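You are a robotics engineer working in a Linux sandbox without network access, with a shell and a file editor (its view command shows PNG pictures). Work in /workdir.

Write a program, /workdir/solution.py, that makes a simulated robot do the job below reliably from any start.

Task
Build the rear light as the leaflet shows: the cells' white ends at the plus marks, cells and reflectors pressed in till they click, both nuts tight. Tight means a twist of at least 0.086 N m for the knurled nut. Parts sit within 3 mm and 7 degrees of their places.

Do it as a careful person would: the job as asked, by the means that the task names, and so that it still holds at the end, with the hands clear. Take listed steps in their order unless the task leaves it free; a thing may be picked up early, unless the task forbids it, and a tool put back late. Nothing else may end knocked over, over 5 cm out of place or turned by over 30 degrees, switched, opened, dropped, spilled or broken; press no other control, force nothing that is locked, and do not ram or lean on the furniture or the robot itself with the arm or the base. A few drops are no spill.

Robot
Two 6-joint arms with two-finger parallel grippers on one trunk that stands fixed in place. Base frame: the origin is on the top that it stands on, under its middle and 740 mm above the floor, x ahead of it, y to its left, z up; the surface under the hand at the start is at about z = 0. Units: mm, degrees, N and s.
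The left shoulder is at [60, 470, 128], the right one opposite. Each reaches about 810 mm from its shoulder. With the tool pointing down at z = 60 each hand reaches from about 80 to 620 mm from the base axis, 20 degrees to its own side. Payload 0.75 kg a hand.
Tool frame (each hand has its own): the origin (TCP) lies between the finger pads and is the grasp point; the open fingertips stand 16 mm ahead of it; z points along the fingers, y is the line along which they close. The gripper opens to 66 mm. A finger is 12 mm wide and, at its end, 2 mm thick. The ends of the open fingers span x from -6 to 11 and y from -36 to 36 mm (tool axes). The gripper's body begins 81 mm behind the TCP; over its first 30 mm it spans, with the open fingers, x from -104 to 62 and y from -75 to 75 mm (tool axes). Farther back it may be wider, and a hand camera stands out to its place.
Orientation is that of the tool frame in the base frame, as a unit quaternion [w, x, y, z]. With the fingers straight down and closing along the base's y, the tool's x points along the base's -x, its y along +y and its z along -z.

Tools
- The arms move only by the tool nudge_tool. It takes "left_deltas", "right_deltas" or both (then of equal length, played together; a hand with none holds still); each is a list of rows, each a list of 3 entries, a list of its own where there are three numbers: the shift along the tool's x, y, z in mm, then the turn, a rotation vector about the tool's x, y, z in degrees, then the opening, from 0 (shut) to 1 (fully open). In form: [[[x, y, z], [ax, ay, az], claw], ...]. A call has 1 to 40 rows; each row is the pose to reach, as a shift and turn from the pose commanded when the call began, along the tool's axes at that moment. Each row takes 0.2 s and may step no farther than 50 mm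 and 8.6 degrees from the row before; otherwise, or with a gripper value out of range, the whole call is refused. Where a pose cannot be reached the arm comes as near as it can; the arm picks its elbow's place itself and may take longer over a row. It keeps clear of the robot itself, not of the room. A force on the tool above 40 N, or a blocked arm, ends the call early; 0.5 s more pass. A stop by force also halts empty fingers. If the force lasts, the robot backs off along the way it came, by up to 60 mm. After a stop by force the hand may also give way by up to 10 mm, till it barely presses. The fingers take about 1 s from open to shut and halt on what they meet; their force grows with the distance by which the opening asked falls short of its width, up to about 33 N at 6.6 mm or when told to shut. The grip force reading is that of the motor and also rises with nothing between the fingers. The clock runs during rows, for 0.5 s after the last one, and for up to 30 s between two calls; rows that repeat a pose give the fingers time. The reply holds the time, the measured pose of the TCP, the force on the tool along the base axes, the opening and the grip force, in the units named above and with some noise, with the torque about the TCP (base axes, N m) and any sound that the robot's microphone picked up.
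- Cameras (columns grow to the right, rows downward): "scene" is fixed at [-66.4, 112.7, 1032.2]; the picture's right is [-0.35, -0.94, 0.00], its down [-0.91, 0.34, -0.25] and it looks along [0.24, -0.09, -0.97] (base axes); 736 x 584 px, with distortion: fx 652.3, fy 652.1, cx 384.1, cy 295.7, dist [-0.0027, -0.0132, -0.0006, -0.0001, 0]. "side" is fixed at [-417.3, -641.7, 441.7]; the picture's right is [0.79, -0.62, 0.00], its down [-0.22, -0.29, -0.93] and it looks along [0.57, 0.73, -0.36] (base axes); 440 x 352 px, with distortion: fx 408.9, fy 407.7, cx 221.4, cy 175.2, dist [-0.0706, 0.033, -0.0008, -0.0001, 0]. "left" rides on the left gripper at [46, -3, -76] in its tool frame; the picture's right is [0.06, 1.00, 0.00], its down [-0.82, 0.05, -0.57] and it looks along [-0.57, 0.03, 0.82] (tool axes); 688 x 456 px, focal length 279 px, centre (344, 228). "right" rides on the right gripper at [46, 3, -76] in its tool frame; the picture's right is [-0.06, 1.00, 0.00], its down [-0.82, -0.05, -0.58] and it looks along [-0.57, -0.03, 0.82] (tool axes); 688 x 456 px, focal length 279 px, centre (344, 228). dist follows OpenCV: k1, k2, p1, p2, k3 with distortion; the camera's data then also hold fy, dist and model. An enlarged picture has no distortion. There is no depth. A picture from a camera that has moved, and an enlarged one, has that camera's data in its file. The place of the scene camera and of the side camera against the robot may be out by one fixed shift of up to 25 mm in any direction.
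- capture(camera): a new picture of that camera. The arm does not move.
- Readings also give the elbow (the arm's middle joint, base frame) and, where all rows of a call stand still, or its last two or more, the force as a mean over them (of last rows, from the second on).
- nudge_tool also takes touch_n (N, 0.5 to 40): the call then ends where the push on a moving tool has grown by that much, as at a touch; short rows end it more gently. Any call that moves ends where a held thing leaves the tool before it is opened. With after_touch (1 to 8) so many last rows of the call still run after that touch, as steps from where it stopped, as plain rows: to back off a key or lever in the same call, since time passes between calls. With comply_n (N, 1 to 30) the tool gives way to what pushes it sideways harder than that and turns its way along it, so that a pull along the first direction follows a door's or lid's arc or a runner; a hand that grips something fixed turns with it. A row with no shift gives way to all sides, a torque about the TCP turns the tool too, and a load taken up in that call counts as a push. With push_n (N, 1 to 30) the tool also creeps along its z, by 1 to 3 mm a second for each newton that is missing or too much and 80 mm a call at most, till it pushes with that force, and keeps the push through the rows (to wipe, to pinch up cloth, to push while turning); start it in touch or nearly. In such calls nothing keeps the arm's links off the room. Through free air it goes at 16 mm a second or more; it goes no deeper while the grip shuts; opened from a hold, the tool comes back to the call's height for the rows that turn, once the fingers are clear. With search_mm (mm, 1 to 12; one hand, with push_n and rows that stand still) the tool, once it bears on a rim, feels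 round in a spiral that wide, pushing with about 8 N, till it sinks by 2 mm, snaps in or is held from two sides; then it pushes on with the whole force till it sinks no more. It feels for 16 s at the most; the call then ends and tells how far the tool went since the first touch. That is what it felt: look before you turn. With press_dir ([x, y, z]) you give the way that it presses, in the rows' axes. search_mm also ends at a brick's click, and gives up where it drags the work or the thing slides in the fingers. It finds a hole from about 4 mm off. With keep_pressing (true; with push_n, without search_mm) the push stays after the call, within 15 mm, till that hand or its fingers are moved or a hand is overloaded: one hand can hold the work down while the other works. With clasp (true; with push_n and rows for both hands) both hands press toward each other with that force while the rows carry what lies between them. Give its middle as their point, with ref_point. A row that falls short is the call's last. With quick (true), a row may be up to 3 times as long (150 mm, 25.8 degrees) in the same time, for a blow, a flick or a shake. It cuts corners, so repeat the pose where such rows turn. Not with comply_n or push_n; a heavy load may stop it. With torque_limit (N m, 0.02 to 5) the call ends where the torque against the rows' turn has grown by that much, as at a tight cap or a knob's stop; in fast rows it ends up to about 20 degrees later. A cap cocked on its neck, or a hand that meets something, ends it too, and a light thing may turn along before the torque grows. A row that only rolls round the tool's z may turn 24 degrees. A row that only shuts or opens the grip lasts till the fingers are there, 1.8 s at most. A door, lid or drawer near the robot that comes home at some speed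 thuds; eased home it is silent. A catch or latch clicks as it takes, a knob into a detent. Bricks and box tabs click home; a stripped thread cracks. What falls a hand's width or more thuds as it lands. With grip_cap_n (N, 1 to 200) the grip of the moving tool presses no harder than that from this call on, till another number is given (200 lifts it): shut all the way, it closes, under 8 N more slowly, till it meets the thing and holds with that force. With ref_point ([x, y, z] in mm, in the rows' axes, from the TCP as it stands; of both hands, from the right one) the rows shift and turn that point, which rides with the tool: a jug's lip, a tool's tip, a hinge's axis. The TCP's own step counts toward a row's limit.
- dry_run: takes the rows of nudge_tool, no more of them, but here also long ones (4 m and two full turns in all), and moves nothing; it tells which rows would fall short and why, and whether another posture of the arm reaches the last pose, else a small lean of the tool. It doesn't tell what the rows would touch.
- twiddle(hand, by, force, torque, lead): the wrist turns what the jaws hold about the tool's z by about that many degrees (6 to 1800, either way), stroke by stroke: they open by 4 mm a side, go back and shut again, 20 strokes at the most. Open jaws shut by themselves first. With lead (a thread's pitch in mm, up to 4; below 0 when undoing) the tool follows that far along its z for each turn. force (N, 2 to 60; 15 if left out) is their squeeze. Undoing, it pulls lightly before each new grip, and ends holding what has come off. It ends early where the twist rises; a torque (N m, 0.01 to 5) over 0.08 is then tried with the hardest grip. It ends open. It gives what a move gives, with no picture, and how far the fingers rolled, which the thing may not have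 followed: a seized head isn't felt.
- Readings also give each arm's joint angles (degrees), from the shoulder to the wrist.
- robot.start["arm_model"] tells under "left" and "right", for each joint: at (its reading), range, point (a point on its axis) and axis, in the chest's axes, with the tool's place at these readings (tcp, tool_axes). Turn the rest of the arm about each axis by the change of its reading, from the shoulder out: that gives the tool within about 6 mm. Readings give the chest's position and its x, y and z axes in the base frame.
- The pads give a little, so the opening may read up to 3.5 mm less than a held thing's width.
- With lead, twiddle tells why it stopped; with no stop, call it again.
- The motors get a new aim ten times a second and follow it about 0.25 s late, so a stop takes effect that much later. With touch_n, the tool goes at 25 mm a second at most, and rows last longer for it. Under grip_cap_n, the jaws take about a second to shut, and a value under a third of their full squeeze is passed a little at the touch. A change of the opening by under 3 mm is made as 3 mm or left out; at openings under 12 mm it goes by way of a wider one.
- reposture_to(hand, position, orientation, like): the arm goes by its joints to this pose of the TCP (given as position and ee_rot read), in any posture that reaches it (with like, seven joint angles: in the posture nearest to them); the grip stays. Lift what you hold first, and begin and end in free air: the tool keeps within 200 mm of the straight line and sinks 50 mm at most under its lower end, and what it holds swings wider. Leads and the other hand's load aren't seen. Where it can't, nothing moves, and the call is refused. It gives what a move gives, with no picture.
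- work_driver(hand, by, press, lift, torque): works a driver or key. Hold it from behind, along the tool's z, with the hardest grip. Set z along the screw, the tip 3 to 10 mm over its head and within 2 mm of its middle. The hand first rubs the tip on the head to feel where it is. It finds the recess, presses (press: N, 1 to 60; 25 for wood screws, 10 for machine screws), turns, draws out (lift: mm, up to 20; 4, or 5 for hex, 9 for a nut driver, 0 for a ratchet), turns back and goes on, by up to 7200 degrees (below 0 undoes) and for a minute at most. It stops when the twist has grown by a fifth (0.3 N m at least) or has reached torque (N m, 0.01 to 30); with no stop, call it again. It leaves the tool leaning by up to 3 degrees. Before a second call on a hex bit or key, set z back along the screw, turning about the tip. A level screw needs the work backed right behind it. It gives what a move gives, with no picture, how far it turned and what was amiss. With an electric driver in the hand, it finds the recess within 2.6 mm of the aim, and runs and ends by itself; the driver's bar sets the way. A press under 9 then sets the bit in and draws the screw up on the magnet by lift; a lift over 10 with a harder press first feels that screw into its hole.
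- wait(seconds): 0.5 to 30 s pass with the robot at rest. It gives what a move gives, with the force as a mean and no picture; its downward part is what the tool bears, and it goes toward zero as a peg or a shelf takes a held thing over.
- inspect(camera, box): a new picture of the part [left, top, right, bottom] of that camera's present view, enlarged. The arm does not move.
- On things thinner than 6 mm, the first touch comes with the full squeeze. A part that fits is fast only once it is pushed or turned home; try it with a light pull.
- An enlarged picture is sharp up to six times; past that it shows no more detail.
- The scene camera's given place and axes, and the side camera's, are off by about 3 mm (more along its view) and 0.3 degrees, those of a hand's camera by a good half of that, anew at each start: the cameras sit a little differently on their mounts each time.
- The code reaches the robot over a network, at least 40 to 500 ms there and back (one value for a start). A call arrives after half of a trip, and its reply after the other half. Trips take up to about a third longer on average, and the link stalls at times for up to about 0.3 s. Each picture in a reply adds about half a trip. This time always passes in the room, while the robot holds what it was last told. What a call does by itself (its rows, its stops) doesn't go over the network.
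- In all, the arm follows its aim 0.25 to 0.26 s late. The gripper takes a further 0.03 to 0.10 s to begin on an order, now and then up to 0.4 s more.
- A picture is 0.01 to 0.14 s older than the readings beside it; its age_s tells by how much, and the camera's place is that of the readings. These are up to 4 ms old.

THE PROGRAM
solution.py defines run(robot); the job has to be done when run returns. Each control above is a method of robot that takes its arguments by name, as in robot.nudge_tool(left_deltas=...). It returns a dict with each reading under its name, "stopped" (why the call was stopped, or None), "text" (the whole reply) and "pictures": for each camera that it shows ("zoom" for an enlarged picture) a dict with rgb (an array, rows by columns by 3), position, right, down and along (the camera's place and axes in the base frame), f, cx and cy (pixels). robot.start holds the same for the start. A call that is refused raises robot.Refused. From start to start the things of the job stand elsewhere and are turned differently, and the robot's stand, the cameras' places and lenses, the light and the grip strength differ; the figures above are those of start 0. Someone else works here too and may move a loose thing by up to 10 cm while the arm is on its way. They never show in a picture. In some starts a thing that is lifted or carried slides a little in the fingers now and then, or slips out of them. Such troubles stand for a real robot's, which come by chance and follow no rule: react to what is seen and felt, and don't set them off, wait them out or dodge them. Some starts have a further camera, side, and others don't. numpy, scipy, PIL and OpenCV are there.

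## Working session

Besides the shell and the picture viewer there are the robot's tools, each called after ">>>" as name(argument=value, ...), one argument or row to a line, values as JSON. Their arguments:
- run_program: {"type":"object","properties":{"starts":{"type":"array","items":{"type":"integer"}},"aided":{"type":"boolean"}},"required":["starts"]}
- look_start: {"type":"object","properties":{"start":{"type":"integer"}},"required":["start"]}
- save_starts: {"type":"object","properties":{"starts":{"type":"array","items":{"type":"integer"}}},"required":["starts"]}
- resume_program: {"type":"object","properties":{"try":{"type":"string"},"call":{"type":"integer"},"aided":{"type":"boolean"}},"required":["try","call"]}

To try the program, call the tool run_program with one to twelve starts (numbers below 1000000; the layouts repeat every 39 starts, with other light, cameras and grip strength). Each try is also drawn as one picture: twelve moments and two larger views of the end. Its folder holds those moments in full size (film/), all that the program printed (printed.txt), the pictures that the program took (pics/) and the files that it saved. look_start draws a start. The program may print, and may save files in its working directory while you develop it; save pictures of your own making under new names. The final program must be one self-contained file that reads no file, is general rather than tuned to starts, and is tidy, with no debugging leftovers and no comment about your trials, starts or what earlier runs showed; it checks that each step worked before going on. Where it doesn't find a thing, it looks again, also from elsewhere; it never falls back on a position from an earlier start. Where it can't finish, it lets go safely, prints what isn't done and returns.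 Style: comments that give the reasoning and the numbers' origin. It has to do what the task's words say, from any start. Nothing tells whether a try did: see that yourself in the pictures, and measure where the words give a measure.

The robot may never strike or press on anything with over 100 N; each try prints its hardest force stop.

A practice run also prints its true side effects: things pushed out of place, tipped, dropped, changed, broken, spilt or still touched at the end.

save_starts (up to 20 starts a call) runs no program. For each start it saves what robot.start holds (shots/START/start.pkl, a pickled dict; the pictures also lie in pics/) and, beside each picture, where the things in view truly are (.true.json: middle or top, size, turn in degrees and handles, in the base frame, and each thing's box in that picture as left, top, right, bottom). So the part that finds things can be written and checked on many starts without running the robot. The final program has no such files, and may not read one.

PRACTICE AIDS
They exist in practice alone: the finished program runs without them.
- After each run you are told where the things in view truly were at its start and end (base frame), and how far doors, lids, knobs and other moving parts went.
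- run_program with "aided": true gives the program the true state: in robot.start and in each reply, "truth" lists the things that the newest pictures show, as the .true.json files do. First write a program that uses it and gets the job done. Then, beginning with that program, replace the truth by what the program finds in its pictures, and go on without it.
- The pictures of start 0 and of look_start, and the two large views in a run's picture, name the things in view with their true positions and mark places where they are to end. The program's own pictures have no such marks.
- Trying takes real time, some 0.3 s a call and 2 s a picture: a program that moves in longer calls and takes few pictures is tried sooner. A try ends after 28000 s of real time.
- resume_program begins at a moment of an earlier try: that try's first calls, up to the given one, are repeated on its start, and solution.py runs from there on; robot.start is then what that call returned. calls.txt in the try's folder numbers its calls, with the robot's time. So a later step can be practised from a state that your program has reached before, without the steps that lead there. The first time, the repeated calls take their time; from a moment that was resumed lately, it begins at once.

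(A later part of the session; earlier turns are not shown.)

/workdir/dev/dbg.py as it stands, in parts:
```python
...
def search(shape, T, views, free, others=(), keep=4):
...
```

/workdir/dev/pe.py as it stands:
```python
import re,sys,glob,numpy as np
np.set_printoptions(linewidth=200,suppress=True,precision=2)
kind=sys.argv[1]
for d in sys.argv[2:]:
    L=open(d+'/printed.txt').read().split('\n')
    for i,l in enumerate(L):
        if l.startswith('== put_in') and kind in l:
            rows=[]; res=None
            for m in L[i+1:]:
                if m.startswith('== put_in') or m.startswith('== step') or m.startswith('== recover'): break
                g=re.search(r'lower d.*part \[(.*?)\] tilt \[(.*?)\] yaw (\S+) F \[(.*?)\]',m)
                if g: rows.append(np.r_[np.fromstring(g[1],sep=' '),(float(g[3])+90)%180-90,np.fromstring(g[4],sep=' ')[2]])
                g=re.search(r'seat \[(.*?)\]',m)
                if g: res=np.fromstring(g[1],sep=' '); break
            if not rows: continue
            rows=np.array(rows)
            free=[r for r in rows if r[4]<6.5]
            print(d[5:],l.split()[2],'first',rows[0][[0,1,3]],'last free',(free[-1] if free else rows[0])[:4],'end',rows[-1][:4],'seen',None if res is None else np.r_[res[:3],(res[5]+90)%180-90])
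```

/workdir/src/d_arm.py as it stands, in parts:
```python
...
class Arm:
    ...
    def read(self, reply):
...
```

```bash
cd /workdir && sed -n 120,146p runs/038_start40/printed.txt | cut -c1-420; echo ...; sed -n 248,295p runs/038_start40/printed.txt | cut -c1-420;  echo ...; sed -n 355,372p runs/038_start40/printed.txt | cut -c1-420; echo ...; sed -n 408,436p runs/038_start40/printed.txt | cut -c1-300
```

```text
== take cover[298. -96.] | call 254 t 390.8 real 312
== calibrate right | call 257 t 404.6 real 319
   [40] find_mount other share 0.98 n 114 strain 1.9 moved [-1.6  -0.98 -2.75 -0.03 -0.   -0.04]
   [41] sight_holder holder share 0.86 n 261 strain 1.6 moved [ 2.22  4.33  0.9  -3.56  1.12 -0.66]
   [42] sight_holder holder share 0.88 n 184 strain 1.4 moved [-0.16 -0.69 -0.93  0.13  0.14  0.05]
   [43] sight_holder holder share 0.89 n 236 strain 1.0 moved [ 0.11 -0.42 -0.56 -0.09 -0.04 -0.18]
   [44] sight_holder holder share 0.93 n 213 strain 0.5 moved [-0.04 -0.01 -0.12  0.04  0.03 -0.04]
   [45] sight_holder holder share 0.91 n 202 strain 1.0 moved [ 0.26 -0.31  0.15  0.    0.1   0.02]
   [46] measure cover share 0.79 n 152 strain 0.9 moved [ 0.72 -0.89  0.37  0.15  0.07 -0.06]
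   [47] measure cover share 0.81 n 157 strain 0.6 moved [ 0.05 -0.26  0.52 -0.02  0.04 -0.02]
   come_down True calls 3 miss [ 0.94 -0.11  0.11]
      lower d 6.0 push 0: tips [  81.1  -126.4    17.13] tilt [0.1  0.04] yaw 77.4 F [0.7 2.  4.6] open 66.1
      lower d 6.0 push 0: tips [  80.71 -126.57   11.2 ] tilt [0.12 0.05] yaw 77.5 F [1.3 1.  5.9] open 66.1
      lower d 6.0 push 0: tips [  81.26 -127.98    3.16] tilt [-0.29  0.04] yaw 77.0 F [1.8 2.  3.7] open 66.1
   t 462.6 call 284 REPLY stopped in row 8 (right hand): the held thing left the tool; the commanded pose is now the measured one
stopped in row 8 (right hand): the held thing left the tool; the commanded pose is now the measured one; trying again
== recover  | call 284 t 462.6 real 352
== step  | call 288 t 468.3 real 355
== survey  | call 288 t 468.3 real 355
    [('holder', [214.0, 17.0, 0.0], 1.0), ('leaflet', [437.0, -1.0, 0.0], 0.81), ('tray', [275.0, 237.0, 0.0], 0.89), ('diode bo', [214.0, 16.0, 30.0], 0.8), ('mirror c', [215.0, 16.0, 39.0], 0.78), ('cell', [214.0, -21.0, 39.0], 0.89), ('cell', [214.0, 55.0, 39.0], 0.82), ('cover', [299.0, -95.0, 0.0], 0.79), ('reflecto', [165.0, -311.0, 0.0], 0.85), ('reflecto', [55.0, -256.0, 0.0], 0.81), ('knurled ', [130.0, -117
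== take cover[299. -95.] | call 304 t 478.3 real 377
   [48] measure cover share 0.79 n 154 strain 0.5 moved [ 0.26 -0.52  0.17  0.08  0.02 -0.11]
   [49] measure cover share 0.79 n 154 strain 0.3 moved [ 0.05  0.    0.34 -0.04 -0.03 -0.06]
   come_down True calls 3 miss [0.33 1.39 0.39]
      lower d 6.0 push 0: tips [  81.68 -126.03   18.34] tilt [-0.37 -0.07] yaw 77.3 F [0.9 1.9 5.1] open 66.1
      lower d 6.0 push 0: tips [  81.68 -126.19   12.33] tilt [-0.41  0.01] yaw 77.2 F [1.7 1.6 5.1] open 66.1
      lower d 6.0 push 0: tips [  81.7  -126.12    5.44] tilt [-0.41 -0.  ] yaw 77.1 F [1.1 1.3 4.1] open 66.1
...
   seat [ -0.3  -61.09  57.38  -0.05   0.77 -30.  ] offset [0.31 0.38 0.77] ([210.0, -51.0, 63.0], -77.0, 0)
== step  | call 546 t 866.8 real 625
== take knurled nut[  73. -162.] | call 547 t 866.8 real 626
   [77] measure nut share 0.99 n 93 strain 0.3 moved [ 0.53 -0.59 -0.36  0.05 -0.01 -0.01]
   [78] measure nut share 1.00 n 94 strain 0.4 moved [ 0.18  0.41 -0.22  0.08 -0.01 -0.01]
   come_down True calls 5 miss [0.98 0.02 0.6 ]
      lower d 6.0 push 0: tips [-139.3  -177.22    8.38] tilt [ 0.1  -0.19] yaw -0.5 F [0.2 2.2 4.1] open 28.1
      lower d 5.4 push 0: tips [-139.39 -177.21    3.14] tilt [ 0.1  -0.18] yaw -0.5 F [-0.4  1.9  4.9] open 28.1
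   [79] check_hand nut share 1.00 n 58 strain 0.6 moved [-0.03  0.   -0.83 -0.29  0.06  0.04]
   held right [ 1.87 -0.   17.74] lean 1 open 16.5
== put_in right knurled nut[214.  78.] | call 566 t 897.4 real 642
   [80] check_hand nut share 1.00 n 58 strain 0.2 moved [ 0.01  0.   -0.21  0.43  0.    0.  ]
   [81] sight_holder holder share 0.89 n 89 strain 0.8 moved [-0.16  0.27 -0.13 -0.01 -0.03  0.03]
   t 919.5 call 580 REPLY stopped in row 5 (right hand): the held thing left the tool; the commanded pose is now the measured one
stopped in row 5 (right hand): the held thing left the tool; the commanded pose is now the measured one; trying again
== recover  | call 580 t 919.5 real 659
== step  | call 584 t 924.8 real 661
== survey  | call 584 t 924.8 real 661
    [('holder', [214.0, 17.0, 0.0], 1.0), ('leaflet', [437.0, -1.0, 0.0], 0.81), ('tray', [275.0, 237.0, 0.0], 0.85), ('diode bo', [214.0, 16.0, 30.0], 0.8), ('mirror c', [215.0, 16.0, 39.0], 0.78), ('cell', [214.0, -21.0, 39.0], 0.89), ('cell', [214.0, 55.0, 39.0], 0.82), ('cover', [214.0, 17.0, 38.0], 0.79), ('knurled ', [214.0, -44.0, 57.0], 0.87), ('reflecto', [165.0, -311.0, 0.0], 0.85), ('reflecto', [55.0, -256
== sweep knurled nut | call 601 t 937.2 real 682
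   [82] sight_holder holder share 0.94 n 128 strain 0.6 moved [ 0.12  0.11 -0.2   0.01  0.02  0.  ]
   [83] sight_holder holder share 0.92 n 134 strain 1.3 moved [ 0.32  0.5  -0.08 -0.04  0.04  0.03]
== take knurled nut[216.  79.] | call 662 t 1104.3 real 763
   [84] measure nut share 0.94 n 89 strain 0.8 moved [-1.66  0.14 -1.11  0.59 -0.16 -0.11]
   [85] measure nut share 0.99 n 94 strain 0.7 moved [ 0.39  0.39 -1.16 -0.63  0.64  0.46]
   come_down True calls 2 miss [0.22 0.88 0.33]
      lower d 6.0 push 0: tips [ 2.74 60.84 70.4 ] tilt [0.03 0.3 ] yaw 0.2 F [ 1.9 -1.1  4.8] open 28.1
      lower d 6.0 push 0: tips [ 2.63 61.09 63.79] tilt [0.07 0.2 ] yaw 0.1 F [ 0.1 -1.2  5.3] open 28.1
   t 1135.9 call 674 REPLY stopped in row 8 (left hand): the held thing left the tool; the commanded pose is now the measured one
stopped in row 8 (left hand): the held thing left the tool; the commanded pose is now the measured one; trying again
== recover  | call 674 t 1135.9 real 777
== step  | call 678 t 1141.3 real 779
== survey  | call 678 t 1141.3 real 779
    [('holder', [214.0, 17.0, 0.0], 1.0), ('leaflet', [437.0, -1.0, 0.0], 0.81), ('tray', [275.0, 237.0, 0.0], 0.87), ('diode bo', [214.0, 16.0, 30.0], 0.8), ('mirror c', [215.0, 16.0, 39.0], 0.78), ('cell', [214.0, -21.0, 39.0], 0.89), ('cell', [214.0, 55.0, 39.0], 0.82), ('cover', [214.0, 17.0, 38.0], 0.79), ('knurled ', [214.0, -44.0, 57.0], 0.87), ('reflecto', [165.0, -311.0, 0.0], 0.85), ('reflecto', [55.0, -256
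== sweep knurled nut | call 694 t 1150.9 real 796
   [86] sight_holder holder share 0.93 n 125 strain 0.4 moved [-0.06  0.04 -0.18  0.01 -0.01  0.  ]
   [87] sight_holder holder share 0.92 n 132 strain 0.7 moved [ 0.27  0.17 -0.06 -0.01  0.03  0.02]
== take knurled nut[216.  79.] | call 755 t 1318.4 real 873
   [88] measure nut share 0.91 n 86 strain 0.8 moved [-1.69  0.27 -1.11  0.46  0.02  0.02]
   [89] measure nut share 1.00 n 94 strain 1.1 moved [ 0.59  0.64 -1.88 -0.6   1.08  0.76]
   come_down True calls 4 miss [ 0.49 -0.3   0.22]
      lower d 6.0 push 0: tips [ 2.01 60.95 69.66] tilt [ 0.39 -0.53] yaw 0.3 F [-0.2 -0.5  4.8] open 28.1
      lower d 5.2 push 0: tips [ 1.51 60.65 64.19] tilt [ 0.36 -0.48] yaw 0.2 F [ 1.5 -0.5  4.6] open 28.1
   t 1351.2 call 769 REPLY stopped in row 8 (left hand): the held thing left the tool; the commanded pose is now the measured one
stopped in row 8 (left hand): the held thing left the tool; the commanded pose is now the measured one; trying again
== recover  | call 769 t 1351.2 real 887
== step  | call 773 t 1356.9 real 890
== survey  | call 773 t 1356.9 real 890
...
== survey  | call 1148 t 2226.8 real 1467
    [('holder', [214.0, 17.0, 0.0], 1.0), ('leaflet', [437.0, -1.0, 0.0], 0.81), ('tray', [275.0, 237.0, 0.0], 0.86), ('diode bo', [214.0, 16.0, 30.0], 0.8), ('mirror c', [215.0, 16.0, 39.0], 0.78), ('cell', [214.0, -21.0, 39.0], 0.89), ('cell', [214.0, 55.0, 39.0], 0.82), ('cover', [214.0, 17.0, 38.0], 0.79), ('knurled ', [214.0, -44.0, 57.0], 0.87), ('reflecto', [165.0, -311.0, 0.0], 0.85), ('reflecto', [55.0, -256
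== sweep knurled nut | call 1164 t 2236.9 real 1489
   [106] sight_holder holder share 0.95 n 130 strain 0.3 moved [ 0.03 -0.06 -0.14  0.01  0.01  0.01]
   [107] sight_holder holder share 0.93 n 135 strain 0.5 moved [ 0.2   0.14  0.07 -0.02  0.02  0.01]
== take knurled nut[216.  79.] | call 1224 t 2403.3 real 1595
   [108] measure nut share 0.85 n 80 strain 0.7 moved [-1.4   0.17 -1.11  0.24 -0.44 -0.3 ]
   [109] measure nut share 0.97 n 91 strain 0.3 moved [ 0.21  0.17 -0.63 -0.23 -0.12 -0.09]
   come_down True calls 3 miss [ 0.68 -0.34  0.38]
      lower d 6.0 push 0: tips [ 3.48 61.17 69.28] tilt [0.44 0.57] yaw -0.2 F [ 0.2 -0.6  5.8] open 28.1
      lower d 6.0 push 0: tips [ 3.29 61.53 63.3 ] tilt [0.49 0.45] yaw -0.2 F [-0.4 -1.6  5.3] open 28.1
   [110] check_hand nut share 1.00 n 57 strain 0.4 moved [ 0.12 -0.17 -0.31 -0.05 -0.05 -0.03]
   held left [ 2.83  0.1  18.2 ] lean 1 open 16.5
== put_in left knurled nut[214.  78.] | call 1238 t 2436.2 real 1616
   [111] check_hand nut share 1.00 n 57 strain 0.4 moved [ 0.04  0.12 -0.56 -0.16  0.11  0.08]
   [112] sight_holder holder share 0.97 n 64 strain 1.0 moved [ 0.01  0.22  0.39 -0.05  0.02 -0.  ]
   come_down True calls 2 miss [ 0.49 -1.07  0.63]
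   [113] check_hand nut share 1.00 n 58 strain 0.2 moved [-0.02 -0.06  0.26  0.19 -0.04 -0.03]
...
== inspect_seat knurled nut[214.  78.] | call 1328 t 2640.2 real 1785
   [120] sight_holder holder share 1.00 n 78 strain 0.7 moved [ 0.08  0.23  0.17 -0.03 -0.    0.01]
   [121] check_place nut share 0.99 n 94 strain 1.0 moved [-0.03 -0.34  0.93  0.37 -0.67 -0.47]
   seat [ 0.01 61.7  56.58 -0.47  0.12 -0.  ] offset [ 0.7  -0.42  0.49] ([210.0, 71.0, 63.0], 0.0, 0)
== step  | call 1333 t 2643.6 real 1788
== take reflector[ 165. -311.] | call 1337 t 2643.6 real 1789
   [122] measure reflector share 0.84 n 84 strain 0.5 moved [-1.09  0.77  0.15  0.02  0.12 -0.2 ]
   [123] measure reflector share 1.00 n 88 strain 0.3 moved [ 0.13  0.09  0.29  0.1  -0.13  0.02]
   come_down True calls 3 miss [ 0.55 -0.07  0.66]
      lower d 6.0 push 0: tips [ -49.86 -329.11    8.09] tilt [-0.17  0.28] yaw -176.8 F [-0.3  1.3  4.6] open 52.8
      lower d 3.9 push 0: tips [ -49.99 -329.43    4.14] tilt [-0.19  0.26] yaw -177.0 F [1.7 0.2 5.4] open 52.8
   t 2679.7 call 1353 REPLY stopped in row 1 (right hand): the force on the tool passed its limit at 40 N (the readings are from after the stop); the commanded pose is now the measured one
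stopped in row 1 (right hand): the force on the tool passed its limit at 40 N (the readings are from after the stop); the commanded pose is now the measured one; trying again
== recover  | call 1353 t 2679.7 real 1811
== step  | call 1356 t 2683.7 real 1814
== survey  | call 1356 t 2683.7 real 1814
    [('holder', [214.0, 17.0, 0.0], 1.0), ('leaflet', [437.0, -11.0, 0.0], 0.83), ('tray', [275.0, 237.0, 0.0], 0.87), ('diode bo', [214.0, 16.0, 30.0], 0.8), ('mirror c', [215.0, 16.0, 39.0], 0.78), ('cell', [214.0, -21.0, 39.0], 0.89), ('cell', [214.0, 55.0, 39.0], 0.82), ('cover', [214.0, 17.0, 3
== take reflector[ 165. -314.] | call 1377 t 2697.2 real 1837
   [124] measure reflector share 0.84 n 84 strain 0.5 moved [-1.26  0.52  0.08  0.05  0.05 -0.13]
   [125] measure reflector share 1.00 n 88 strain 0.2 moved [ 0.16  0.17  0.04  0.09 -0.03 -0.07]
   come_down True calls 2 miss [ 0.51 -0.06  0.38]
      lower d 6.0 push 0: tips [ -50.45 -333.89    8.3 ] tilt [-0.29  0.26] yaw -176.8 F [0.9 0.9 5.9] open 53.4
      lower d 4.1 push 0: tips [ -50.64 -333.48    4.08] tilt [-0.26  0.44] yaw -176.9 F [1.6 1.5 4.8] open 53.4
   [126] check_hand reflector share 1.00 n 60 strain 0.8 moved [0.17 0.77 0.03 0.98 0.28 0.25]
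   held right [ 1.78  0.13 19.47] lean 0 open 42.3
== put_in right reflector[214. -17.] | call 1392 t 2733.7 real 1855
   [127] check_hand reflector share 0.93 n 55 strain 0.5 moved [-0.16 -0.03  0.37 -0.78 -0.04  0.06]
   [128] sight_holder holder share 0.93 n 62 strain 0.6 moved [ 0.26 -0.01 -0.11  0.01  0.01  0.01]
   come_down True calls 10 miss [ 0.55 -0.06  0.24]
```

```bash
cd /workdir && python3 dev/pe.py cell runs/038*; echo; python3 dev/pe.py cover runs/038*; sed -n 96,107p runs/038_start49/printed.txt | cut -c1-200;  sed -n 244,262p runs/038_start52/printed.txt | cut -c1-200; sed -n 104,135p runs/038_start44/printed.txt | cut -c1-200; cat dev/mo.py; cat dev/kf2.py
```

```text
038_start40 left first [ -0.38 -38.18  -0.1 ] last free [  0.25 -37.94  43.83   0.  ] end [  0.35 -37.94  43.51   0.  ] seen [  0.06 -37.98  43.89  -0.05]
038_start40 left first [-0.4  37.85  0.  ] last free [-0.4  37.85 46.59  0.  ] end [ 0.01 37.93 38.87  0.  ] seen [-0.23 37.73 39.14 -0.01]
038_start42 left first [ -0.24 -38.11   0.  ] last free [  0.03 -38.07  42.49   0.1 ] end [  0.04 -37.88  41.97   0.  ] seen [ -0.41 -37.81  41.64  -0.06]
038_start44 right first [ -0.7 -38.   -0.3] last free [ -0.7  -38.    45.29  -0.3 ] end [ -0.6  -37.81  43.86  -0.2 ] seen [ -0.49 -37.4   45.08   0.01]
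038_start44 left first [ -0.07 -37.88   0.1 ] last free [  0.12 -37.95  45.33   0.1 ] end [ -0.54 -37.96  42.44   0.1 ] seen [ -0.57 -37.97  40.48  -0.04]
038_start44 left first [ 0.37 37.51 -0.1 ] last free [ 1.23 38.33 44.05  0.1 ] end [ 1.2  38.09 43.76  0.2 ] seen [ 1.22 38.13 43.54 -0.01]
038_start46 left first [ -0.72 -38.03  -0.1 ] last free [ -0.23 -38.13  43.91   0.  ] end [ -0.22 -38.25  43.82   0.  ] seen [ -0.21 -38.16  44.    -0.01]
038_start46 left first [-0.7 37.9 -0.3] last free [-0.7  37.9  46.59 -0.3 ] end [-0.21 38.28 40.27 -0.1 ] seen [ 0.04 38.06 40.2  -0.02]
038_start48 left first [ -0.51 -38.35   0.2 ] last free [ -0.22 -38.19  43.31   0.  ] end [ -0.43 -38.24  42.74  -0.1 ] seen [ -0.31 -38.06  42.82  -0.09]
038_start48 left first [-0.66 37.85 -0.3 ] last free [-0.66 37.85 45.45 -0.3 ] end [-0.38 37.71 42.85 -0.2 ] seen [-0.43 37.8  42.75  0.06]
038_start49 left first [ 0.77 36.03  0.  ] last free [-0.31 35.75 48.22  0.  ] end [ 0.87 38.25 40.74  0.3 ] seen [ 0.74 38.25 40.96  0.06]
038_start49 left first [ -0.59 -37.66  -0.3 ] last free [ -0.37 -37.74  44.88  -0.2 ] end [ -0.34 -37.73  44.71  -0.1 ] seen [ -0.98 -37.83  45.59   0.  ]
038_start49 right first [ -0.66 -38.44   0.2 ] last free [ -0.66 -38.44  46.03   0.2 ] end [ -0.9  -37.87  39.78   0.  ] seen [ -1.   -37.67  40.16   0.01]
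038_start50 left first [ -0.43 -37.45   0.4 ] last free [ -0.54 -38.07  44.3    0.  ] end [ -0.65 -38.13  43.73   0.  ] seen [ -0.57 -38.37  43.95  -0.04]
038_start50 left first [-0.18 38.35  0.2 ] last free [-0.18 38.35 45.2   0.2 ] end [ 0.64 38.03 39.26  0.3 ] seen [ 0.27 37.98 39.29  0.12]
038_start52 left first [-0.47 37.44  0.  ] last free [-0.47 37.44 46.53  0.  ] end [ 0.07 38.32 43.69  0.2 ] seen [ 0.31 38.   44.03  0.04]
038_start52 left first [ -0.22 -38.79   0.2 ] last free [ -0.22 -38.79  47.2    0.2 ] end [  0.62 -37.61  42.61   0.1 ] seen [  0.71 -37.91  43.12   0.02]

038_start40 right first [ 0.41 -0.46  0.1 ] last free [ 0.41 -0.46 47.02  0.1 ] end [ 0.17  0.39 41.65  0.2 ] seen None
038_start40 right first [ 0.17 -0.01 -0.2 ] last free [ 0.31  0.87 42.02 -0.3 ] end [ 0.22  0.88 41.82 -0.2 ] seen None
038_start40 right first [ 0.05 -0.64 -0.2 ] last free [-0.29 -0.63 39.3  -0.2 ] end [-0.26 -0.33 37.67 -0.2 ] seen [-0.17 -0.45 37.67 -0.33]
038_start44 right first [ 0.31  0.   -0.4 ] last free [ 0.21 -0.28 40.86 -0.5 ] end [ 0.2   0.29 37.63 -0.5 ] seen [ 0.18  0.41 37.55 -0.5 ]
038_start46 right first [-0.08 -0.52 -0.1 ] last free [-0.08 -0.52 41.42 -0.1 ] end [ 0.16 -0.4  37.49  0.  ] seen [-0.09 -0.67 37.92  0.  ]
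038_start48 right first [0.33 0.62 0.  ] last free [-0.21 -0.39 37.48  0.1 ] end [-0.19 -0.33 37.48  0.1 ] seen [-0.37 -0.68 37.58 -0.01]
038_start49 right first [0.55 0.35 0.1 ] last free [ 0.17  0.59 42.7   0.  ] end [ 0.18  0.62 42.65  0.  ] seen None
038_start49 right first [ 0.37  0.75 -0.2 ] last free [ 0.37  0.75 47.26 -0.2 ] end [ 0.11  0.73 42.4   0.  ] seen None
038_start49 right first [-0.04  0.08  0.2 ] last free [-0.04  0.08 47.54  0.2 ] end [-0.2   0.88 42.07  0.1 ] seen None
038_start49 right first [0.03 0.76 0.1 ] last free [ 0.03  0.76 47.17  0.1 ] end [-0.06  0.6  42.59 -0.1 ] seen None
038_start49 right first [-0.19 -0.96 -0.2 ] last free [-0.12 -0.   38.7  -0.2 ] end [-0.02  0.09 38.43 -0.1 ] seen [-0.42 -0.21 37.98 -0.16]
038_start50 right first [-0.52  0.28 -0.1 ] last free [-0.52  0.28 44.64 -0.1 ] end [-0.46  0.43 37.41  0.  ] seen [-0.78 -0.31 37.45  0.01]
038_start52 right first [-0.41 -0.88  0.1 ] last free [-0.39 -0.74 37.75  0.2 ] end [-0.36 -0.62 37.78  0.1 ] seen [-0.59 -0.59 38.19  0.06]
   t 395.2 call 233 REPLY heard: snap
      lower d 6.0 push 0: tips [ 4.   34.33 46.63] tilt [0.13 0.12] yaw -59.5 F [ 2.6 -4.9  8.4] open 0.0
== step  | call 235 t 398.8 real 311
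== take cell[537. 188.] | call 235 t 398.8 real 314
   [38] measure cell share 1.00 n 107 strain 0.7 moved [-1.66  0.52  1.13 -1.17  0.11 -0.3 ]
   [39] measure cell share 0.88 n 94 strain 0.5 moved [-0.07 -0.37  1.37 -0.96  0.27 -0.49]
   come_down True calls 5 miss [0.82 0.87 0.25]
      lower d 6.0 push 0: tips [228.12 173.93  13.84] tilt [-5.67 10.55] yaw 29.2 F [0.1 0.1 3.7] open 24.1
      lower d 6.0 push 0: tips [227.31 174.2    6.07] tilt [-5.53 10.42] yaw 29.0 F [-2.6  1.1  4.4] open 24.1
      lower d 1.0 push 0: tips [227.72 174.04   3.78] tilt [-5.62 10.44] yaw 29.0 F [ 2.5 -2.3  4.2] open 24.1
the fingers did not shut on the cell; trying again
== recover  | call 251 t 435.1 real 334
== inspect_seat knurled nut[271. 122.] | call 808 t 826.8 real 650
   [75] sight_holder holder share 0.99 n 71 strain 1.1 moved [ 0.    0.5   0.22 -0.05 -0.   -0.01]
   [76] check_place nut share 0.99 n 94 strain 1.7 moved [ 1.49 -0.48  0.86  0.29 -0.06 -0.04]
   seat [-0.43 60.8  59.92  0.44  0.51 75.  ] offset [0.47 2.92 0.68] ([260.0, 121.0, 65.0], 118.0, 0)
== screw knurled nut[271. 122.] | call 812 t 828.9 real 652
   come_down True calls 7 miss [1.01 1.24 0.71]
      lower d 6.0 push 0: tips [-0.93 62.69 69.37] tilt [0.17 0.19] yaw 90.4 F [1.5 0.1 4.7] open 28.0
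      lower d 4.5 push 0: tips [-1.07 62.56 64.67] tilt [0.16 0.15] yaw 90.3 F [ 1.5 -2.1  4.5] open 28.0
   t 914.6 call 840 REPLY stopped in row 22 (left hand): the held thing left the tool; the commanded pose is now the measured one
stopped in row 22 (left hand): the held thing left the tool; the commanded pose is now the measured one; trying again
== recover  | call 840 t 914.6 real 712
== step  | call 843 t 918.5 real 714
== make_fast knurled nut[271. 122.] | call 843 t 918.5 real 714
== inspect_seat knurled nut[271. 122.] | call 843 t 918.5 real 714
   [77] sight_holder holder share 0.99 n 98 strain 0.5 moved [-0.19  0.11 -0.06  0.    0.   -0.01]
   [78] check_place nut share 0.96 n 90 strain 1.6 moved [ 0.27 -1.28  1.34 -0.24 -0.37 -0.25]
   seat [-0.15 60.87 57.6   0.92  0.3  75.  ] offset [0.2  0.6  0.96] ([260.0, 121.0, 63.0], 155.0, 0)
== tighten knurled nut[271. 122.] | call 848 t 921.8 real 717
== screw knurled nut[271. 122.] | call 848 t 921.8 real 717
   seat [ -1.55 -37.9   42.65   3.23  15.85   0.24] offset [1.15 3.35 3.44] ([259.0, -78.0, 42.0], -89.0, 12)
== press_home cell[261. -78.] | call 186 t 273.9 real 229
   come_down True calls 2 miss [ 0.6  -0.22  0.07]
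      lower d 6.0 push 0: tips [ -0.4  -35.61  48.38] tilt [-0.03  0.07] yaw 63.1 F [ 0.9  2.8 10.2] open 0.0
      lower d 6.0 push 0: tips [ -0.35 -35.56  48.34] tilt [-0.12 -0.11] yaw 63.0 F [ 0.3  0.7 17.6] open 0.0
      lower d 0.0 push 3: tips [ -0.41 -35.43  48.43] tilt [-0.18 -0.25] yaw 63.0 F [ 3.3  5.9 12.7] open 0.0
      lower d 0.0 push 6: tips [ -0.42 -35.55  48.42] tilt [-0.19 -0.26] yaw 63.0 F [ 2.1  2.9 13.4] open 0.0
      lower d 0.0 push 9: tips [ -0.39 -35.49  48.32] tilt [-0.26 -0.23] yaw 63.1 F [ 3.4  5.9 16.5] open 0.0
      lower d 0.0 push 12: tips [ -0.47 -35.51  48.3 ] tilt [-0.35 -0.18] yaw 63.1 F [ 1.4  1.4 21.2] open 0.0
      lower d 0.0 push 15: tips [ -0.44 -35.47  48.28] tilt [-0.37 -0.22] yaw 63.1 F [ 1.4  3.2 22.6] open 0.0
      lower d 0.0 push 18: tips [ -0.44 -35.47  48.28] tilt [-0.37 -0.22] yaw 63.1 F [ 3.3  5.3 26.5] open 0.0
      lower d 0.0 push 21: tips [ -0.44 -35.47  48.28] tilt [-0.37 -0.22] yaw 63.1 F [ 2.7  7.4 29.8] open 0.0
      lower d 0.0 push 24: tips [ -0.45 -35.48  48.19] tilt [-0.37 -0.21] yaw 63.1 F [ 2.4  3.1 31.9] open 0.0
      lower d 0.0 push 27: tips [ -0.5  -35.52  48.21] tilt [-0.2  -0.28] yaw 63.1 F [ 1.9  3.9 36. ] open 0.0
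== inspect_seat cell[261. -78.] | call 203 t 301.2 real 246
   [35] sight_holder holder share 0.95 n 289 strain 0.5 moved [-0.11 -0.13  0.08 -0.   -0.03  0.  ]
   [36] check_place cell share 1.00 n 102 strain 2.6 moved [-0.41 -0.23  1.19  1.82  2.17  2.13]
   [37] sight_holder holder share 0.94 n 277 strain 0.6 moved [-0.03  0.21  0.09 -0.04  0.    0.02]
   [38] check_place cell share 1.00 n 107 strain 2.8 moved [ 0.   -0.06  1.75  3.5  -0.68 -0.19]
the cell does not lie in its place; trying again
== recover  | call 214 t 313.0 real 255
== step  | call 217 t 318.7 real 257
== take cell[260. -78.] | call 217 t 318.7 real 262
== calibrate left | call 219 t 333.6 real 271
   [39] find_mount other share 1.00 n 116 strain 1.3 moved [-0.81  0.17  2.13 -0.05 -0.04  0.02]
   [40] sight_holder holder share 0.88 n 349 strain 0.7 moved [-6.84  0.06 -2.02 -0.96 -1.11 -0.36]
   [41] sight_holder holder share 0.94 n 236 strain 1.0 moved [-0.31 -0.29 -0.57  0.18 -0.02  0.01]
   [42] sight_holder holder share 0.94 n 327 strain 0.7 moved [-0.17 -0.36 -0.41  0.08  0.04  0.06]
   [43] sight_holder holder share 0.96 n 296 strain 0.9 moved [ 0.32 -0.27  0.02  0.07  0.09  0.12]
   [44] sight_holder holder share 0.91 n 241 strain 0.9 moved [-0.52  0.07 -0.    0.   -0.01 -0.04]
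   [45] measure cell share 1.00 n 106 strain 0.1 moved [-0.06 -0.2   0.18 -0.06  0.11 -0.16]
   [46] measure cell share 1.00 n 107 strain 0.2 moved [ 0.27  0.29 -0.21  0.77  0.04  0.02]
import cv2,sys,numpy as np,glob
# usage: mo.py out ncols scale files...
out,nc,sc=sys.argv[1],int(sys.argv[2]),float(sys.argv[3])
ims=[]
for f in sys.argv[4:]:
    i=cv2.imread(f); 
    i=(255*(i/255.)**0.7).astype(np.uint8)
    i=cv2.resize(i,(int(688*sc),int(688*sc*i.shape[0]/i.shape[1])),interpolation=cv2.INTER_AREA); cv2.putText(i,f.split('/')[-1][:-4],(4,14),0,.45,(0,255,255),1); ims.append(i)
H=max(i.shape[0] for i in ims); ims=[np.pad(i,((0,H-i.shape[0]),(0,0),(0,0))) for i in ims]
while len(ims)%nc: ims.append(ims[0]*0)
cv2.imwrite(out,np.vstack([np.hstack(ims[k:k+nc]) for k in range(0,len(ims),nc)]))
import pickle, sys, numpy as np
exec(open('/workdir/solution.py').read().split('# ---------------- development only')[0])
np.set_printoptions(linewidth=220, suppress=True, precision=2)
log = pickle.load(open(sys.argv[1], 'rb'))
a, b = int(sys.argv[2]), int(sys.argv[3])
for call, name, ins, cmd, q, F, M, op in log:
    if a <= call <= b:
        side = 1 if name == 'left' else -1
        J = chain(q, side)[1]
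        Jr = np.vstack([J[:3] / DEG / 1000, J[3:]])
        f = lambda v: ' '.join(f'{x:6.2f}' for x in v)
        print(call, int(ins), 'dq', f(wrap(q - cmd)), '| tau', f(Jr.T @ np.r_[F, M]), '| F', f(F), '| M', f(M), '| q', f(q))
```

```bash
cd /workdir && cat > dev/pc.py <<'EOF'
import re,sys,numpy as np
np.set_printoptions(linewidth=200,suppress=True,precision=2,sign=' ',floatmode='fixed')
for d in sys.argv[1:]:
    L=open(d+'/printed.txt').read().split('\n'); seen={}; what=None
    for i,l in enumerate(L):
        if l.startswith('== inspect_seat'): what=l.split()[2][:4]
        g=re.search(r'^   seat \[(.*?)\]',l)
        if g:
            v=np.fromstring(g[1],sep=' '); seen[what+(('+' if v[1]>0 else '-') if what=='cell' else '')]=v
        if l.startswith('== put_in') and 'cover' in l:
            rows=[]; ok=True
            for m in L[i+1:]:
                if m.startswith('== '): break
                if 'does not go' in m: ok=False
                g=re.search(r'lower d.*part \[(.*?)\] tilt \[(.*?)\] yaw (\S+) F \[(.*?)\]',m)
                if g: rows.append(np.r_[np.fromstring(g[1],sep=' '),(float(g[3])+90)%180-90])
            if not rows or 'cell+' not in seen: continue
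            rows=np.array(rows); e=rows[-1] if not ok else rows[np.argmin(abs(rows[:,2]-42))]
            print(d[5:],'ok  ' if ok else 'FAIL',e,'cup',seen['mirr'][:2],'cover-cup',e[:2]-seen['mirr'][:2],'cells x',np.array([seen['cell+'][0],seen['cell-'][0]]))
EOF
python3 dev/pc.py runs/03[5-8]*; grep -h -A1 "== press_home\|snap" runs/0[23]*/printed.txt | grep -c press_home; for f in runs/02[5-9]*/printed.txt runs/03*/printed.txt; do awk -v f=$f '/== put_in/{n=0} /== press_home/{n++; w=$3} /heard: snap/{if(n>1)print f, w, n}' $f; done
```

```text
035_start47 ok   [  0.19   0.61  42.71   0.00] cup [-0.04 -0.30] cover-cup [ 0.23  0.91] cells x [ 0.44 -0.08]
035_start55 ok   [-0.26 -0.63 41.69 -0.10] cup [ 0.22  1.02] cover-cup [-0.48 -1.65] cells x [-0.02 -0.20]
035_start76 FAIL [-0.23 -0.22 42.82  0.20] cup [-0.42  0.79] cover-cup [ 0.19 -1.01] cells x [ 0.50  0.87]
035_start76 ok   [ 0.34  0.88 39.72 -0.10] cup [-0.42  0.79] cover-cup [ 0.76  0.09] cells x [ 0.50  0.87]
037_start41 ok   [ 0.12 -0.35 40.07 -0.20] cup [-0.40  0.82] cover-cup [ 0.52 -1.17] cells x [-0.62  0.07]
037_start43 FAIL [-0.78 -0.33 44.18  0.30] cup [ 0.27 -0.27] cover-cup [-1.05 -0.06] cells x [ 0.49  1.20]
037_start43 FAIL [-0.94 -0.42 43.90  0.00] cup [ 0.27 -0.27] cover-cup [-1.21 -0.15] cells x [ 0.49  1.20]
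037_start43 ok   [-0.34 -0.70 43.65 -0.10] cup [ 0.27 -0.27] cover-cup [-0.61 -0.43] cells x [ 0.49  1.20]
037_start45 FAIL [-0.65  0.36 42.36  0.20] cup [ 1.48  0.81] cover-cup [-2.13 -0.45] cells x [ 0.28  0.60]
037_start45 ok   [-0.32 -0.41 44.02  0.10] cup [ 1.48  0.81] cover-cup [-1.80 -1.22] cells x [ 0.28  0.60]
037_start55 ok   [ 0.13 -0.62 39.64 -0.40] cup [-0.48  0.78] cover-cup [ 0.61 -1.40] cells x [ 0.29  0.30]
038_start40 FAIL [  0.17   0.39  41.65   0.20] cup [ 0.44 -0.74] cover-cup [-0.27  1.13] cells x [-0.23  0.06]
038_start40 FAIL [ 0.22  0.88 41.82 -0.20] cup [ 0.44 -0.74] cover-cup [-0.22  1.62] cells x [-0.23  0.06]
038_start40 ok   [-0.29 -0.63 39.30 -0.20] cup [ 0.44 -0.74] cover-cup [-0.73  0.11] cells x [-0.23  0.06]
038_start44 ok   [ 0.21 -0.28 40.86 -0.50] cup [ 0.05  1.10] cover-cup [ 0.16 -1.38] cells x [ 1.22 -0.57]
038_start46 ok   [-0.08 -0.52 41.42 -0.10] cup [ 1.49 -0.33] cover-cup [-1.57 -0.19] cells x [ 0.04 -0.21]
038_start48 ok   [-0.17 -0.04 41.86  0.00] cup [-0.18 -0.36] cover-cup [ 0.01  0.32] cells x [-0.43 -0.31]
038_start49 FAIL [  0.18   0.62  42.65   0.00] cup [-0.37 -0.70] cover-cup [ 0.55  1.32] cells x [ 0.74 -1.00]
038_start49 FAIL [  0.11   0.73  42.40   0.00] cup [-0.37 -0.70] cover-cup [ 0.48  1.43] cells x [ 0.74 -1.00]
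038_start49 FAIL [-0.20  0.88 42.07  0.10] cup [-0.37 -0.70] cover-cup [ 0.17  1.58] cells x [ 0.74 -1.00]
038_start49 FAIL [-0.06  0.60 42.59 -0.10] cup [-0.37 -0.70] cover-cup [ 0.31  1.30] cells x [ 0.74 -1.00]
038_start49 ok   [-0.48  0.15 43.02 -0.10] cup [-0.37 -0.70] cover-cup [-0.11  0.85] cells x [ 0.74 -1.00]
038_start50 ok   [-0.52  0.28 44.64 -0.10] cup [-0.00 -1.03] cover-cup [-0.52  1.31] cells x [ 0.27 -0.57]
038_start52 ok   [-0.41 -0.88 43.46  0.10] cup [ 1.42  0.06] cover-cup [-1.83 -0.94] cells x [ 0.31  0.71]
92
```

```bash
cd /workdir && sed -n 211,275p runs/038_start49/printed.txt | grep "lower d\|come_down\|cover" | cut -c1-200; sed -n 148,190p runs/038_start40/printed.txt | grep "lower d\|come_down\|cover" | cut -c1-200
```

```text
== put_in right cover[309.  14.] | call 433 t 717.3 real 512
   [63] check_hand cover share 0.86 n 146 strain 0.1 moved [ 0.01  0.    0.09  0.01  0.03 -0.03]
   come_down True calls 13 miss [ 0.36 -0.38  0.12]
   [65] check_hand cover share 0.87 n 148 strain 0.1 moved [ 0.   -0.   -0.16  0.05  0.08  0.04]
      lower d 6.0 push 0: part [ 0.55  0.35 46.19] tilt [-0.08 -0.04] yaw -179.9 F [1.  1.4 4.5] open 57.0
      lower d 6.0 push 0: part [ 0.14  0.53 44.4 ] tilt [-0.1  -0.11] yaw -179.9 F [ 2.8  4.6 10.4] open 57.0
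      lower d 0.0 push 3: part [ 0.17  0.59 42.7 ] tilt [-0.15 -0.2 ] yaw -180.0 F [-4.9 -9.3  3.4] open 57.0
      lower d 6.0 push 3: part [ 0.07  0.59 42.63] tilt [-0.17 -0.24] yaw -180.0 F [ 4.   6.3 16.8] open 57.0
      lower d 0.0 push 6: part [ 0.18  0.62 42.65] tilt [-0.23 -0.35] yaw -180.0 F [ 1.9  4.8 12.4] open 57.0
the cover does not go in; trying again
== recover  | call 457 t 752.1 real 536
== put_in right cover[309.  14.] | call 460 t 757.6 real 540
   [66] check_hand cover share 0.87 n 149 strain 1.2 moved [ 0.   -0.49 -0.26  4.62  0.04  0.  ]
   come_down True calls 10 miss [0.42 0.49 0.33]
   [68] check_hand cover share 0.85 n 144 strain 0.1 moved [0.03 0.09 0.04 0.08 0.03 0.01]
      lower d 6.0 push 0: part [ 0.37  0.75 47.26] tilt [-0.3  0.1] yaw 179.8 F [1.6 2.  4.2] open 57.0
      lower d 6.0 push 0: part [ 0.05  0.88 44.84] tilt [-0.26  0.03] yaw -179.9 F [ 3.8  5.4 10.1] open 57.0
      lower d 0.0 push 3: part [ 0.03  1.02 44.41] tilt [-0.14 -0.13] yaw -179.7 F [ 4.3  9.2 10.2] open 57.0
      lower d 0.0 push 6: part [ 0.1   0.7  42.43] tilt [-0.15 -0.16] yaw -180.0 F [ 4.4  8.6 11.6] open 57.0
      lower d 6.0 push 6: part [ 0.11  0.73 42.4 ] tilt [-0.28 -0.38] yaw -180.0 F [-3.9 -7.2 16.9] open 57.0
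the cover does not go in; trying again
== recover  | call 481 t 783.5 real 558
== put_in right cover[309.  14.] | call 484 t 789.8 real 563
   [69] check_hand cover share 0.84 n 141 strain 1.2 moved [-0.02 -0.35 -0.31  4.56 -0.14  0.04]
   come_down True calls 10 miss [0.21 0.98 0.12]
   [71] check_hand cover share 0.84 n 141 strain 0.2 moved [0.06 0.12 0.02 0.08 0.03 0.  ]
      lower d 6.0 push 0: part [-0.04  0.08 47.54] tilt [-0.04  0.05] yaw -179.8 F [1.3 1.6 5.2] open 57.0
      lower d 6.0 push 0: part [-0.47  1.04 45.1 ] tilt [-0.11 -0.28] yaw -179.8 F [ 2.1  3.3 11.4] open 57.0
      lower d 0.0 push 3: part [-0.18  0.74 43.33] tilt [-0.16 -0.32] yaw -179.9 F [5.6 8.3 7.5] open 57.0
      lower d 6.0 push 3: part [-0.29  0.93 42.13] tilt [-0.21 -0.56] yaw -180.0 F [ 0.6 -0.3 12. ] open 57.0
      lower d 0.0 push 6: part [-0.2   0.88 42.07] tilt [-0.41 -0.23] yaw -179.9 F [-3.4 -5.6  7. ] open 57.0
the cover does not go in; trying again
== recover  | call 505 t 817.0 real 582
== put_in right cover[309.  14.] | call 508 t 823.0 real 586
   [72] check_hand cover share 0.81 n 135 strain 1.0 moved [-0.05  0.41 -0.04 -3.59  0.04 -0.09]
   come_down True calls 21 miss [0.67 1.12 0.27]
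   [74] check_hand cover share 0.83 n 138 strain 0.1 moved [ 0.02  0.01 -0.05 -0.01  0.05  0.  ]
      lower d 6.0 push 0: part [ 0.03  0.76 47.17] tilt [-0.02 -0.2 ] yaw -179.9 F [1.2 1.6 4.1] open 57.0
      lower d 6.0 push 0: part [ 0.    1.19 44.48] tilt [-0.05 -0.42] yaw -179.9 F [ 3.   2.6 10.4] open 57.0
      lower d 0.0 push 3: part [-0.    1.18 44.28] tilt [-0.04 -0.41] yaw -179.9 F [-1.1 -2.1  7.6] open 57.0
      lower d 0.0 push 6: part [ 0.06  0.48 42.61] tilt [-0.18  0.07] yaw 180.0 F [-6.3 -9.3  7.5] open 57.0
      lower d 6.0 push 6: part [-0.06  0.6  42.59] tilt [-0.12 -0.03] yaw 179.9 F [ 2.5  3.7 21.2] open 57.0
the cover does not go in; trying again
== recover  | call 540 t 866.1 real 616
== put_in right cover[309.  14.] | call 543 t 872.4 real 620
   [75] check_hand cover share 0.86 n 146 strain 1.1 moved [-0.04 -0.25 -0.19  4.27 -0.2  -0.04]
   come_down True calls 10 miss [0.52 0.11 0.18]
   [77] check_hand cover share 0.82 n 138 strain 0.3 moved [ 0.11  0.08 -0.23  0.11  0.04  0.03]
      lower d 6.0 push 0: part [-0.19 -0.96 49.89] tilt [-0.27 -0.12] yaw 179.8 F [1.1 1.2 7. ] open 57.0
      lower d 6.0 push 0: part [-0.12  0.1  46.4 ] tilt [-0.29 -0.3 ] yaw 179.9 F [1.3 2.9 3.7] open 57.0
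      lower d 6.0 push 0: part [-0.48  0.15 43.02] tilt [-0.26 -0.39] yaw 179.9 F [2.1 2.5 4.3] open 57.0
      lower d 6.0 push 0: part [-0.5  -0.07 39.62] tilt [-0.25 -0.34] yaw 179.8 F [0.8 3.5 4.8] open 57.0
      lower d 3.2 push 0: part [-0.49 -0.04 39.19] tilt [-0.25 -0.34] yaw 179.8 F [1.4 2.1 4.3] open 57.0
      lower d 0.0 push 3: part [-0.12 -0.   38.7 ] tilt [-0.2  -0.23] yaw 179.8 F [-4.3 -6.2  2.2] open 57.0
      lower d 0.0 push 6: part [-0.15 -0.06 38.51] tilt [-0.17 -0.19] yaw 179.8 F [-0.7  1.9  6.8] open 57.0
      lower d 0.0 push 9: part [-0.02  0.09 38.43] tilt [-0.3  -0.18] yaw 179.9 F [ 2.4  6.2 11.6] open 57.0
   [50] check_hand cover share 0.79 n 136 strain 0.6 moved [ 0.18 -0.35  0.64  0.15  0.11 -0.19]
== put_in right cover[214.  17.] | call 321 t 516.9 real 396
   [51] check_hand cover share 0.83 n 143 strain 0.1 moved [ 0.02 -0.01 -0.08 -0.01 -0.01  0.07]
   come_down True calls 12 miss [0.46 1.01 0.08]
   [53] check_hand cover share 0.82 n 143 strain 0.2 moved [-0.06 -0.18 -0.11 -0.11 -0.03 -0.04]
      lower d 6.0 push 0: part [ 0.41 -0.46 47.02] tilt [-0.15 -0.16] yaw -179.9 F [0.3 1.9 4.5] open 57.1
      lower d 6.0 push 0: part [ 0.39  0.73 44.18] tilt [-0.15 -0.49] yaw -179.9 F [0.3 1.2 7.9] open 57.1
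      lower d 0.0 push 3: part [ 0.32  0.63 43.88] tilt [-0.16 -0.52] yaw -180.0 F [0.8 2.8 8.4] open 57.1
      lower d 0.0 push 6: part [ 0.28  0.27 42.18] tilt [-0.12 -0.39] yaw -179.9 F [0.3 1.7 9.6] open 57.1
      lower d 5.7 push 6: part [ 0.17  0.39 41.65] tilt [-0.15 -0.38] yaw -179.8 F [ 0.   2.3 20. ] open 57.1
the cover does not go in; trying again
== recover  | call 344 t 548.0 real 418
== put_in right cover[214.  17.] | call 347 t 553.9 real 421
   [54] check_hand cover share 0.86 n 153 strain 1.0 moved [ 0.04  1.41 -0.83 -3.84  0.2   0.24]
   come_down True calls 22 miss [0.86 0.48 0.19]
   [56] check_hand cover share 0.86 n 152 strain 0.1 moved [-0.01 -0.04 -0.07  0.01  0.05  0.05]
      lower d 6.0 push 0: part [ 0.17 -0.01 46.29] tilt [-0.01 -0.18] yaw 179.8 F [0.4 1.9 4. ] open 57.1
      lower d 6.0 push 0: part [ 0.52  1.26 43.85] tilt [-0.11 -0.56] yaw -180.0 F [1.  2.9 8.8] open 57.1
      lower d 0.0 push 3: part [ 0.31  0.87 42.02] tilt [-0.19 -0.38] yaw 179.7 F [-1.1 -4.8  5.3] open 57.1
      lower d 5.5 push 3: part [ 0.21  0.86 41.82] tilt [-0.18 -0.37] yaw 179.8 F [ 1.8  6.3 17.3] open 57.1
      lower d 0.0 push 6: part [ 0.22  0.88 41.82] tilt [-0.2  -0.43] yaw 179.8 F [-1.3 -4.5 10.1] open 57.1
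the cover does not go in; trying again
== recover  | call 380 t 595.7 real 452
== put_in right cover[214.  17.] | call 383 t 601.2 real 456
   [57] check_hand cover share 0.85 n 150 strain 1.0 moved [ 0.03  1.01 -1.08 -3.89  0.15  0.06]
   come_down True calls 16 miss [0.71 0.83 0.25]
   [59] check_hand cover share 0.86 n 153 strain 0.0 moved [-0.01  0.    0.02  0.01 -0.02  0.01]
   come_down True calls 2 miss [0.34 0.26 0.21]
   [60] check_hand cover share 0.84 n 149 strain 0.0 moved [-0.    0.01 -0.01  0.02  0.03  0.02]
      lower d 6.0 push 0: part [ 0.05 -0.64 45.58] tilt [-0.06 -0.14] yaw 179.8 F [1.1 3.8 4.2] open 57.1
      lower d 6.0 push 0: part [-0.29 -0.63 39.3 ] tilt [-0.06 -0.17] yaw 179.8 F [0.9 3.7 3.8] open 57.1
      lower d 2.9 push 0: part [-0.18 -0.36 37.69] tilt [-0.07 -0.18] yaw 179.8 F [0.  1.9 8.4] open 57.1
      lower d 1.2 push 0: part [-0.11 -0.35 37.75] tilt [ 0.   -0.23] yaw 179.7 F [0.19 1.91 8.39] open 57.1
      lower d 0.0 push 3: part [-0.21 -0.35 37.74] tilt [ 0.01 -0.23] yaw 179.7 F [ 0.  -2.1  8.2] open 57.1
      lower d 0.0 push 6: part [-0.26 -0.33 37.67] tilt [ 0.1  -0.25] yaw 179.8 F [-0.7 -2.2 12.8] open 57.1
== make_fast cover[214.  17.] | call 417 t 643.9 real 483
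== inspect_seat cover[214.  17.] | call 417 t 643.9 real 484
```

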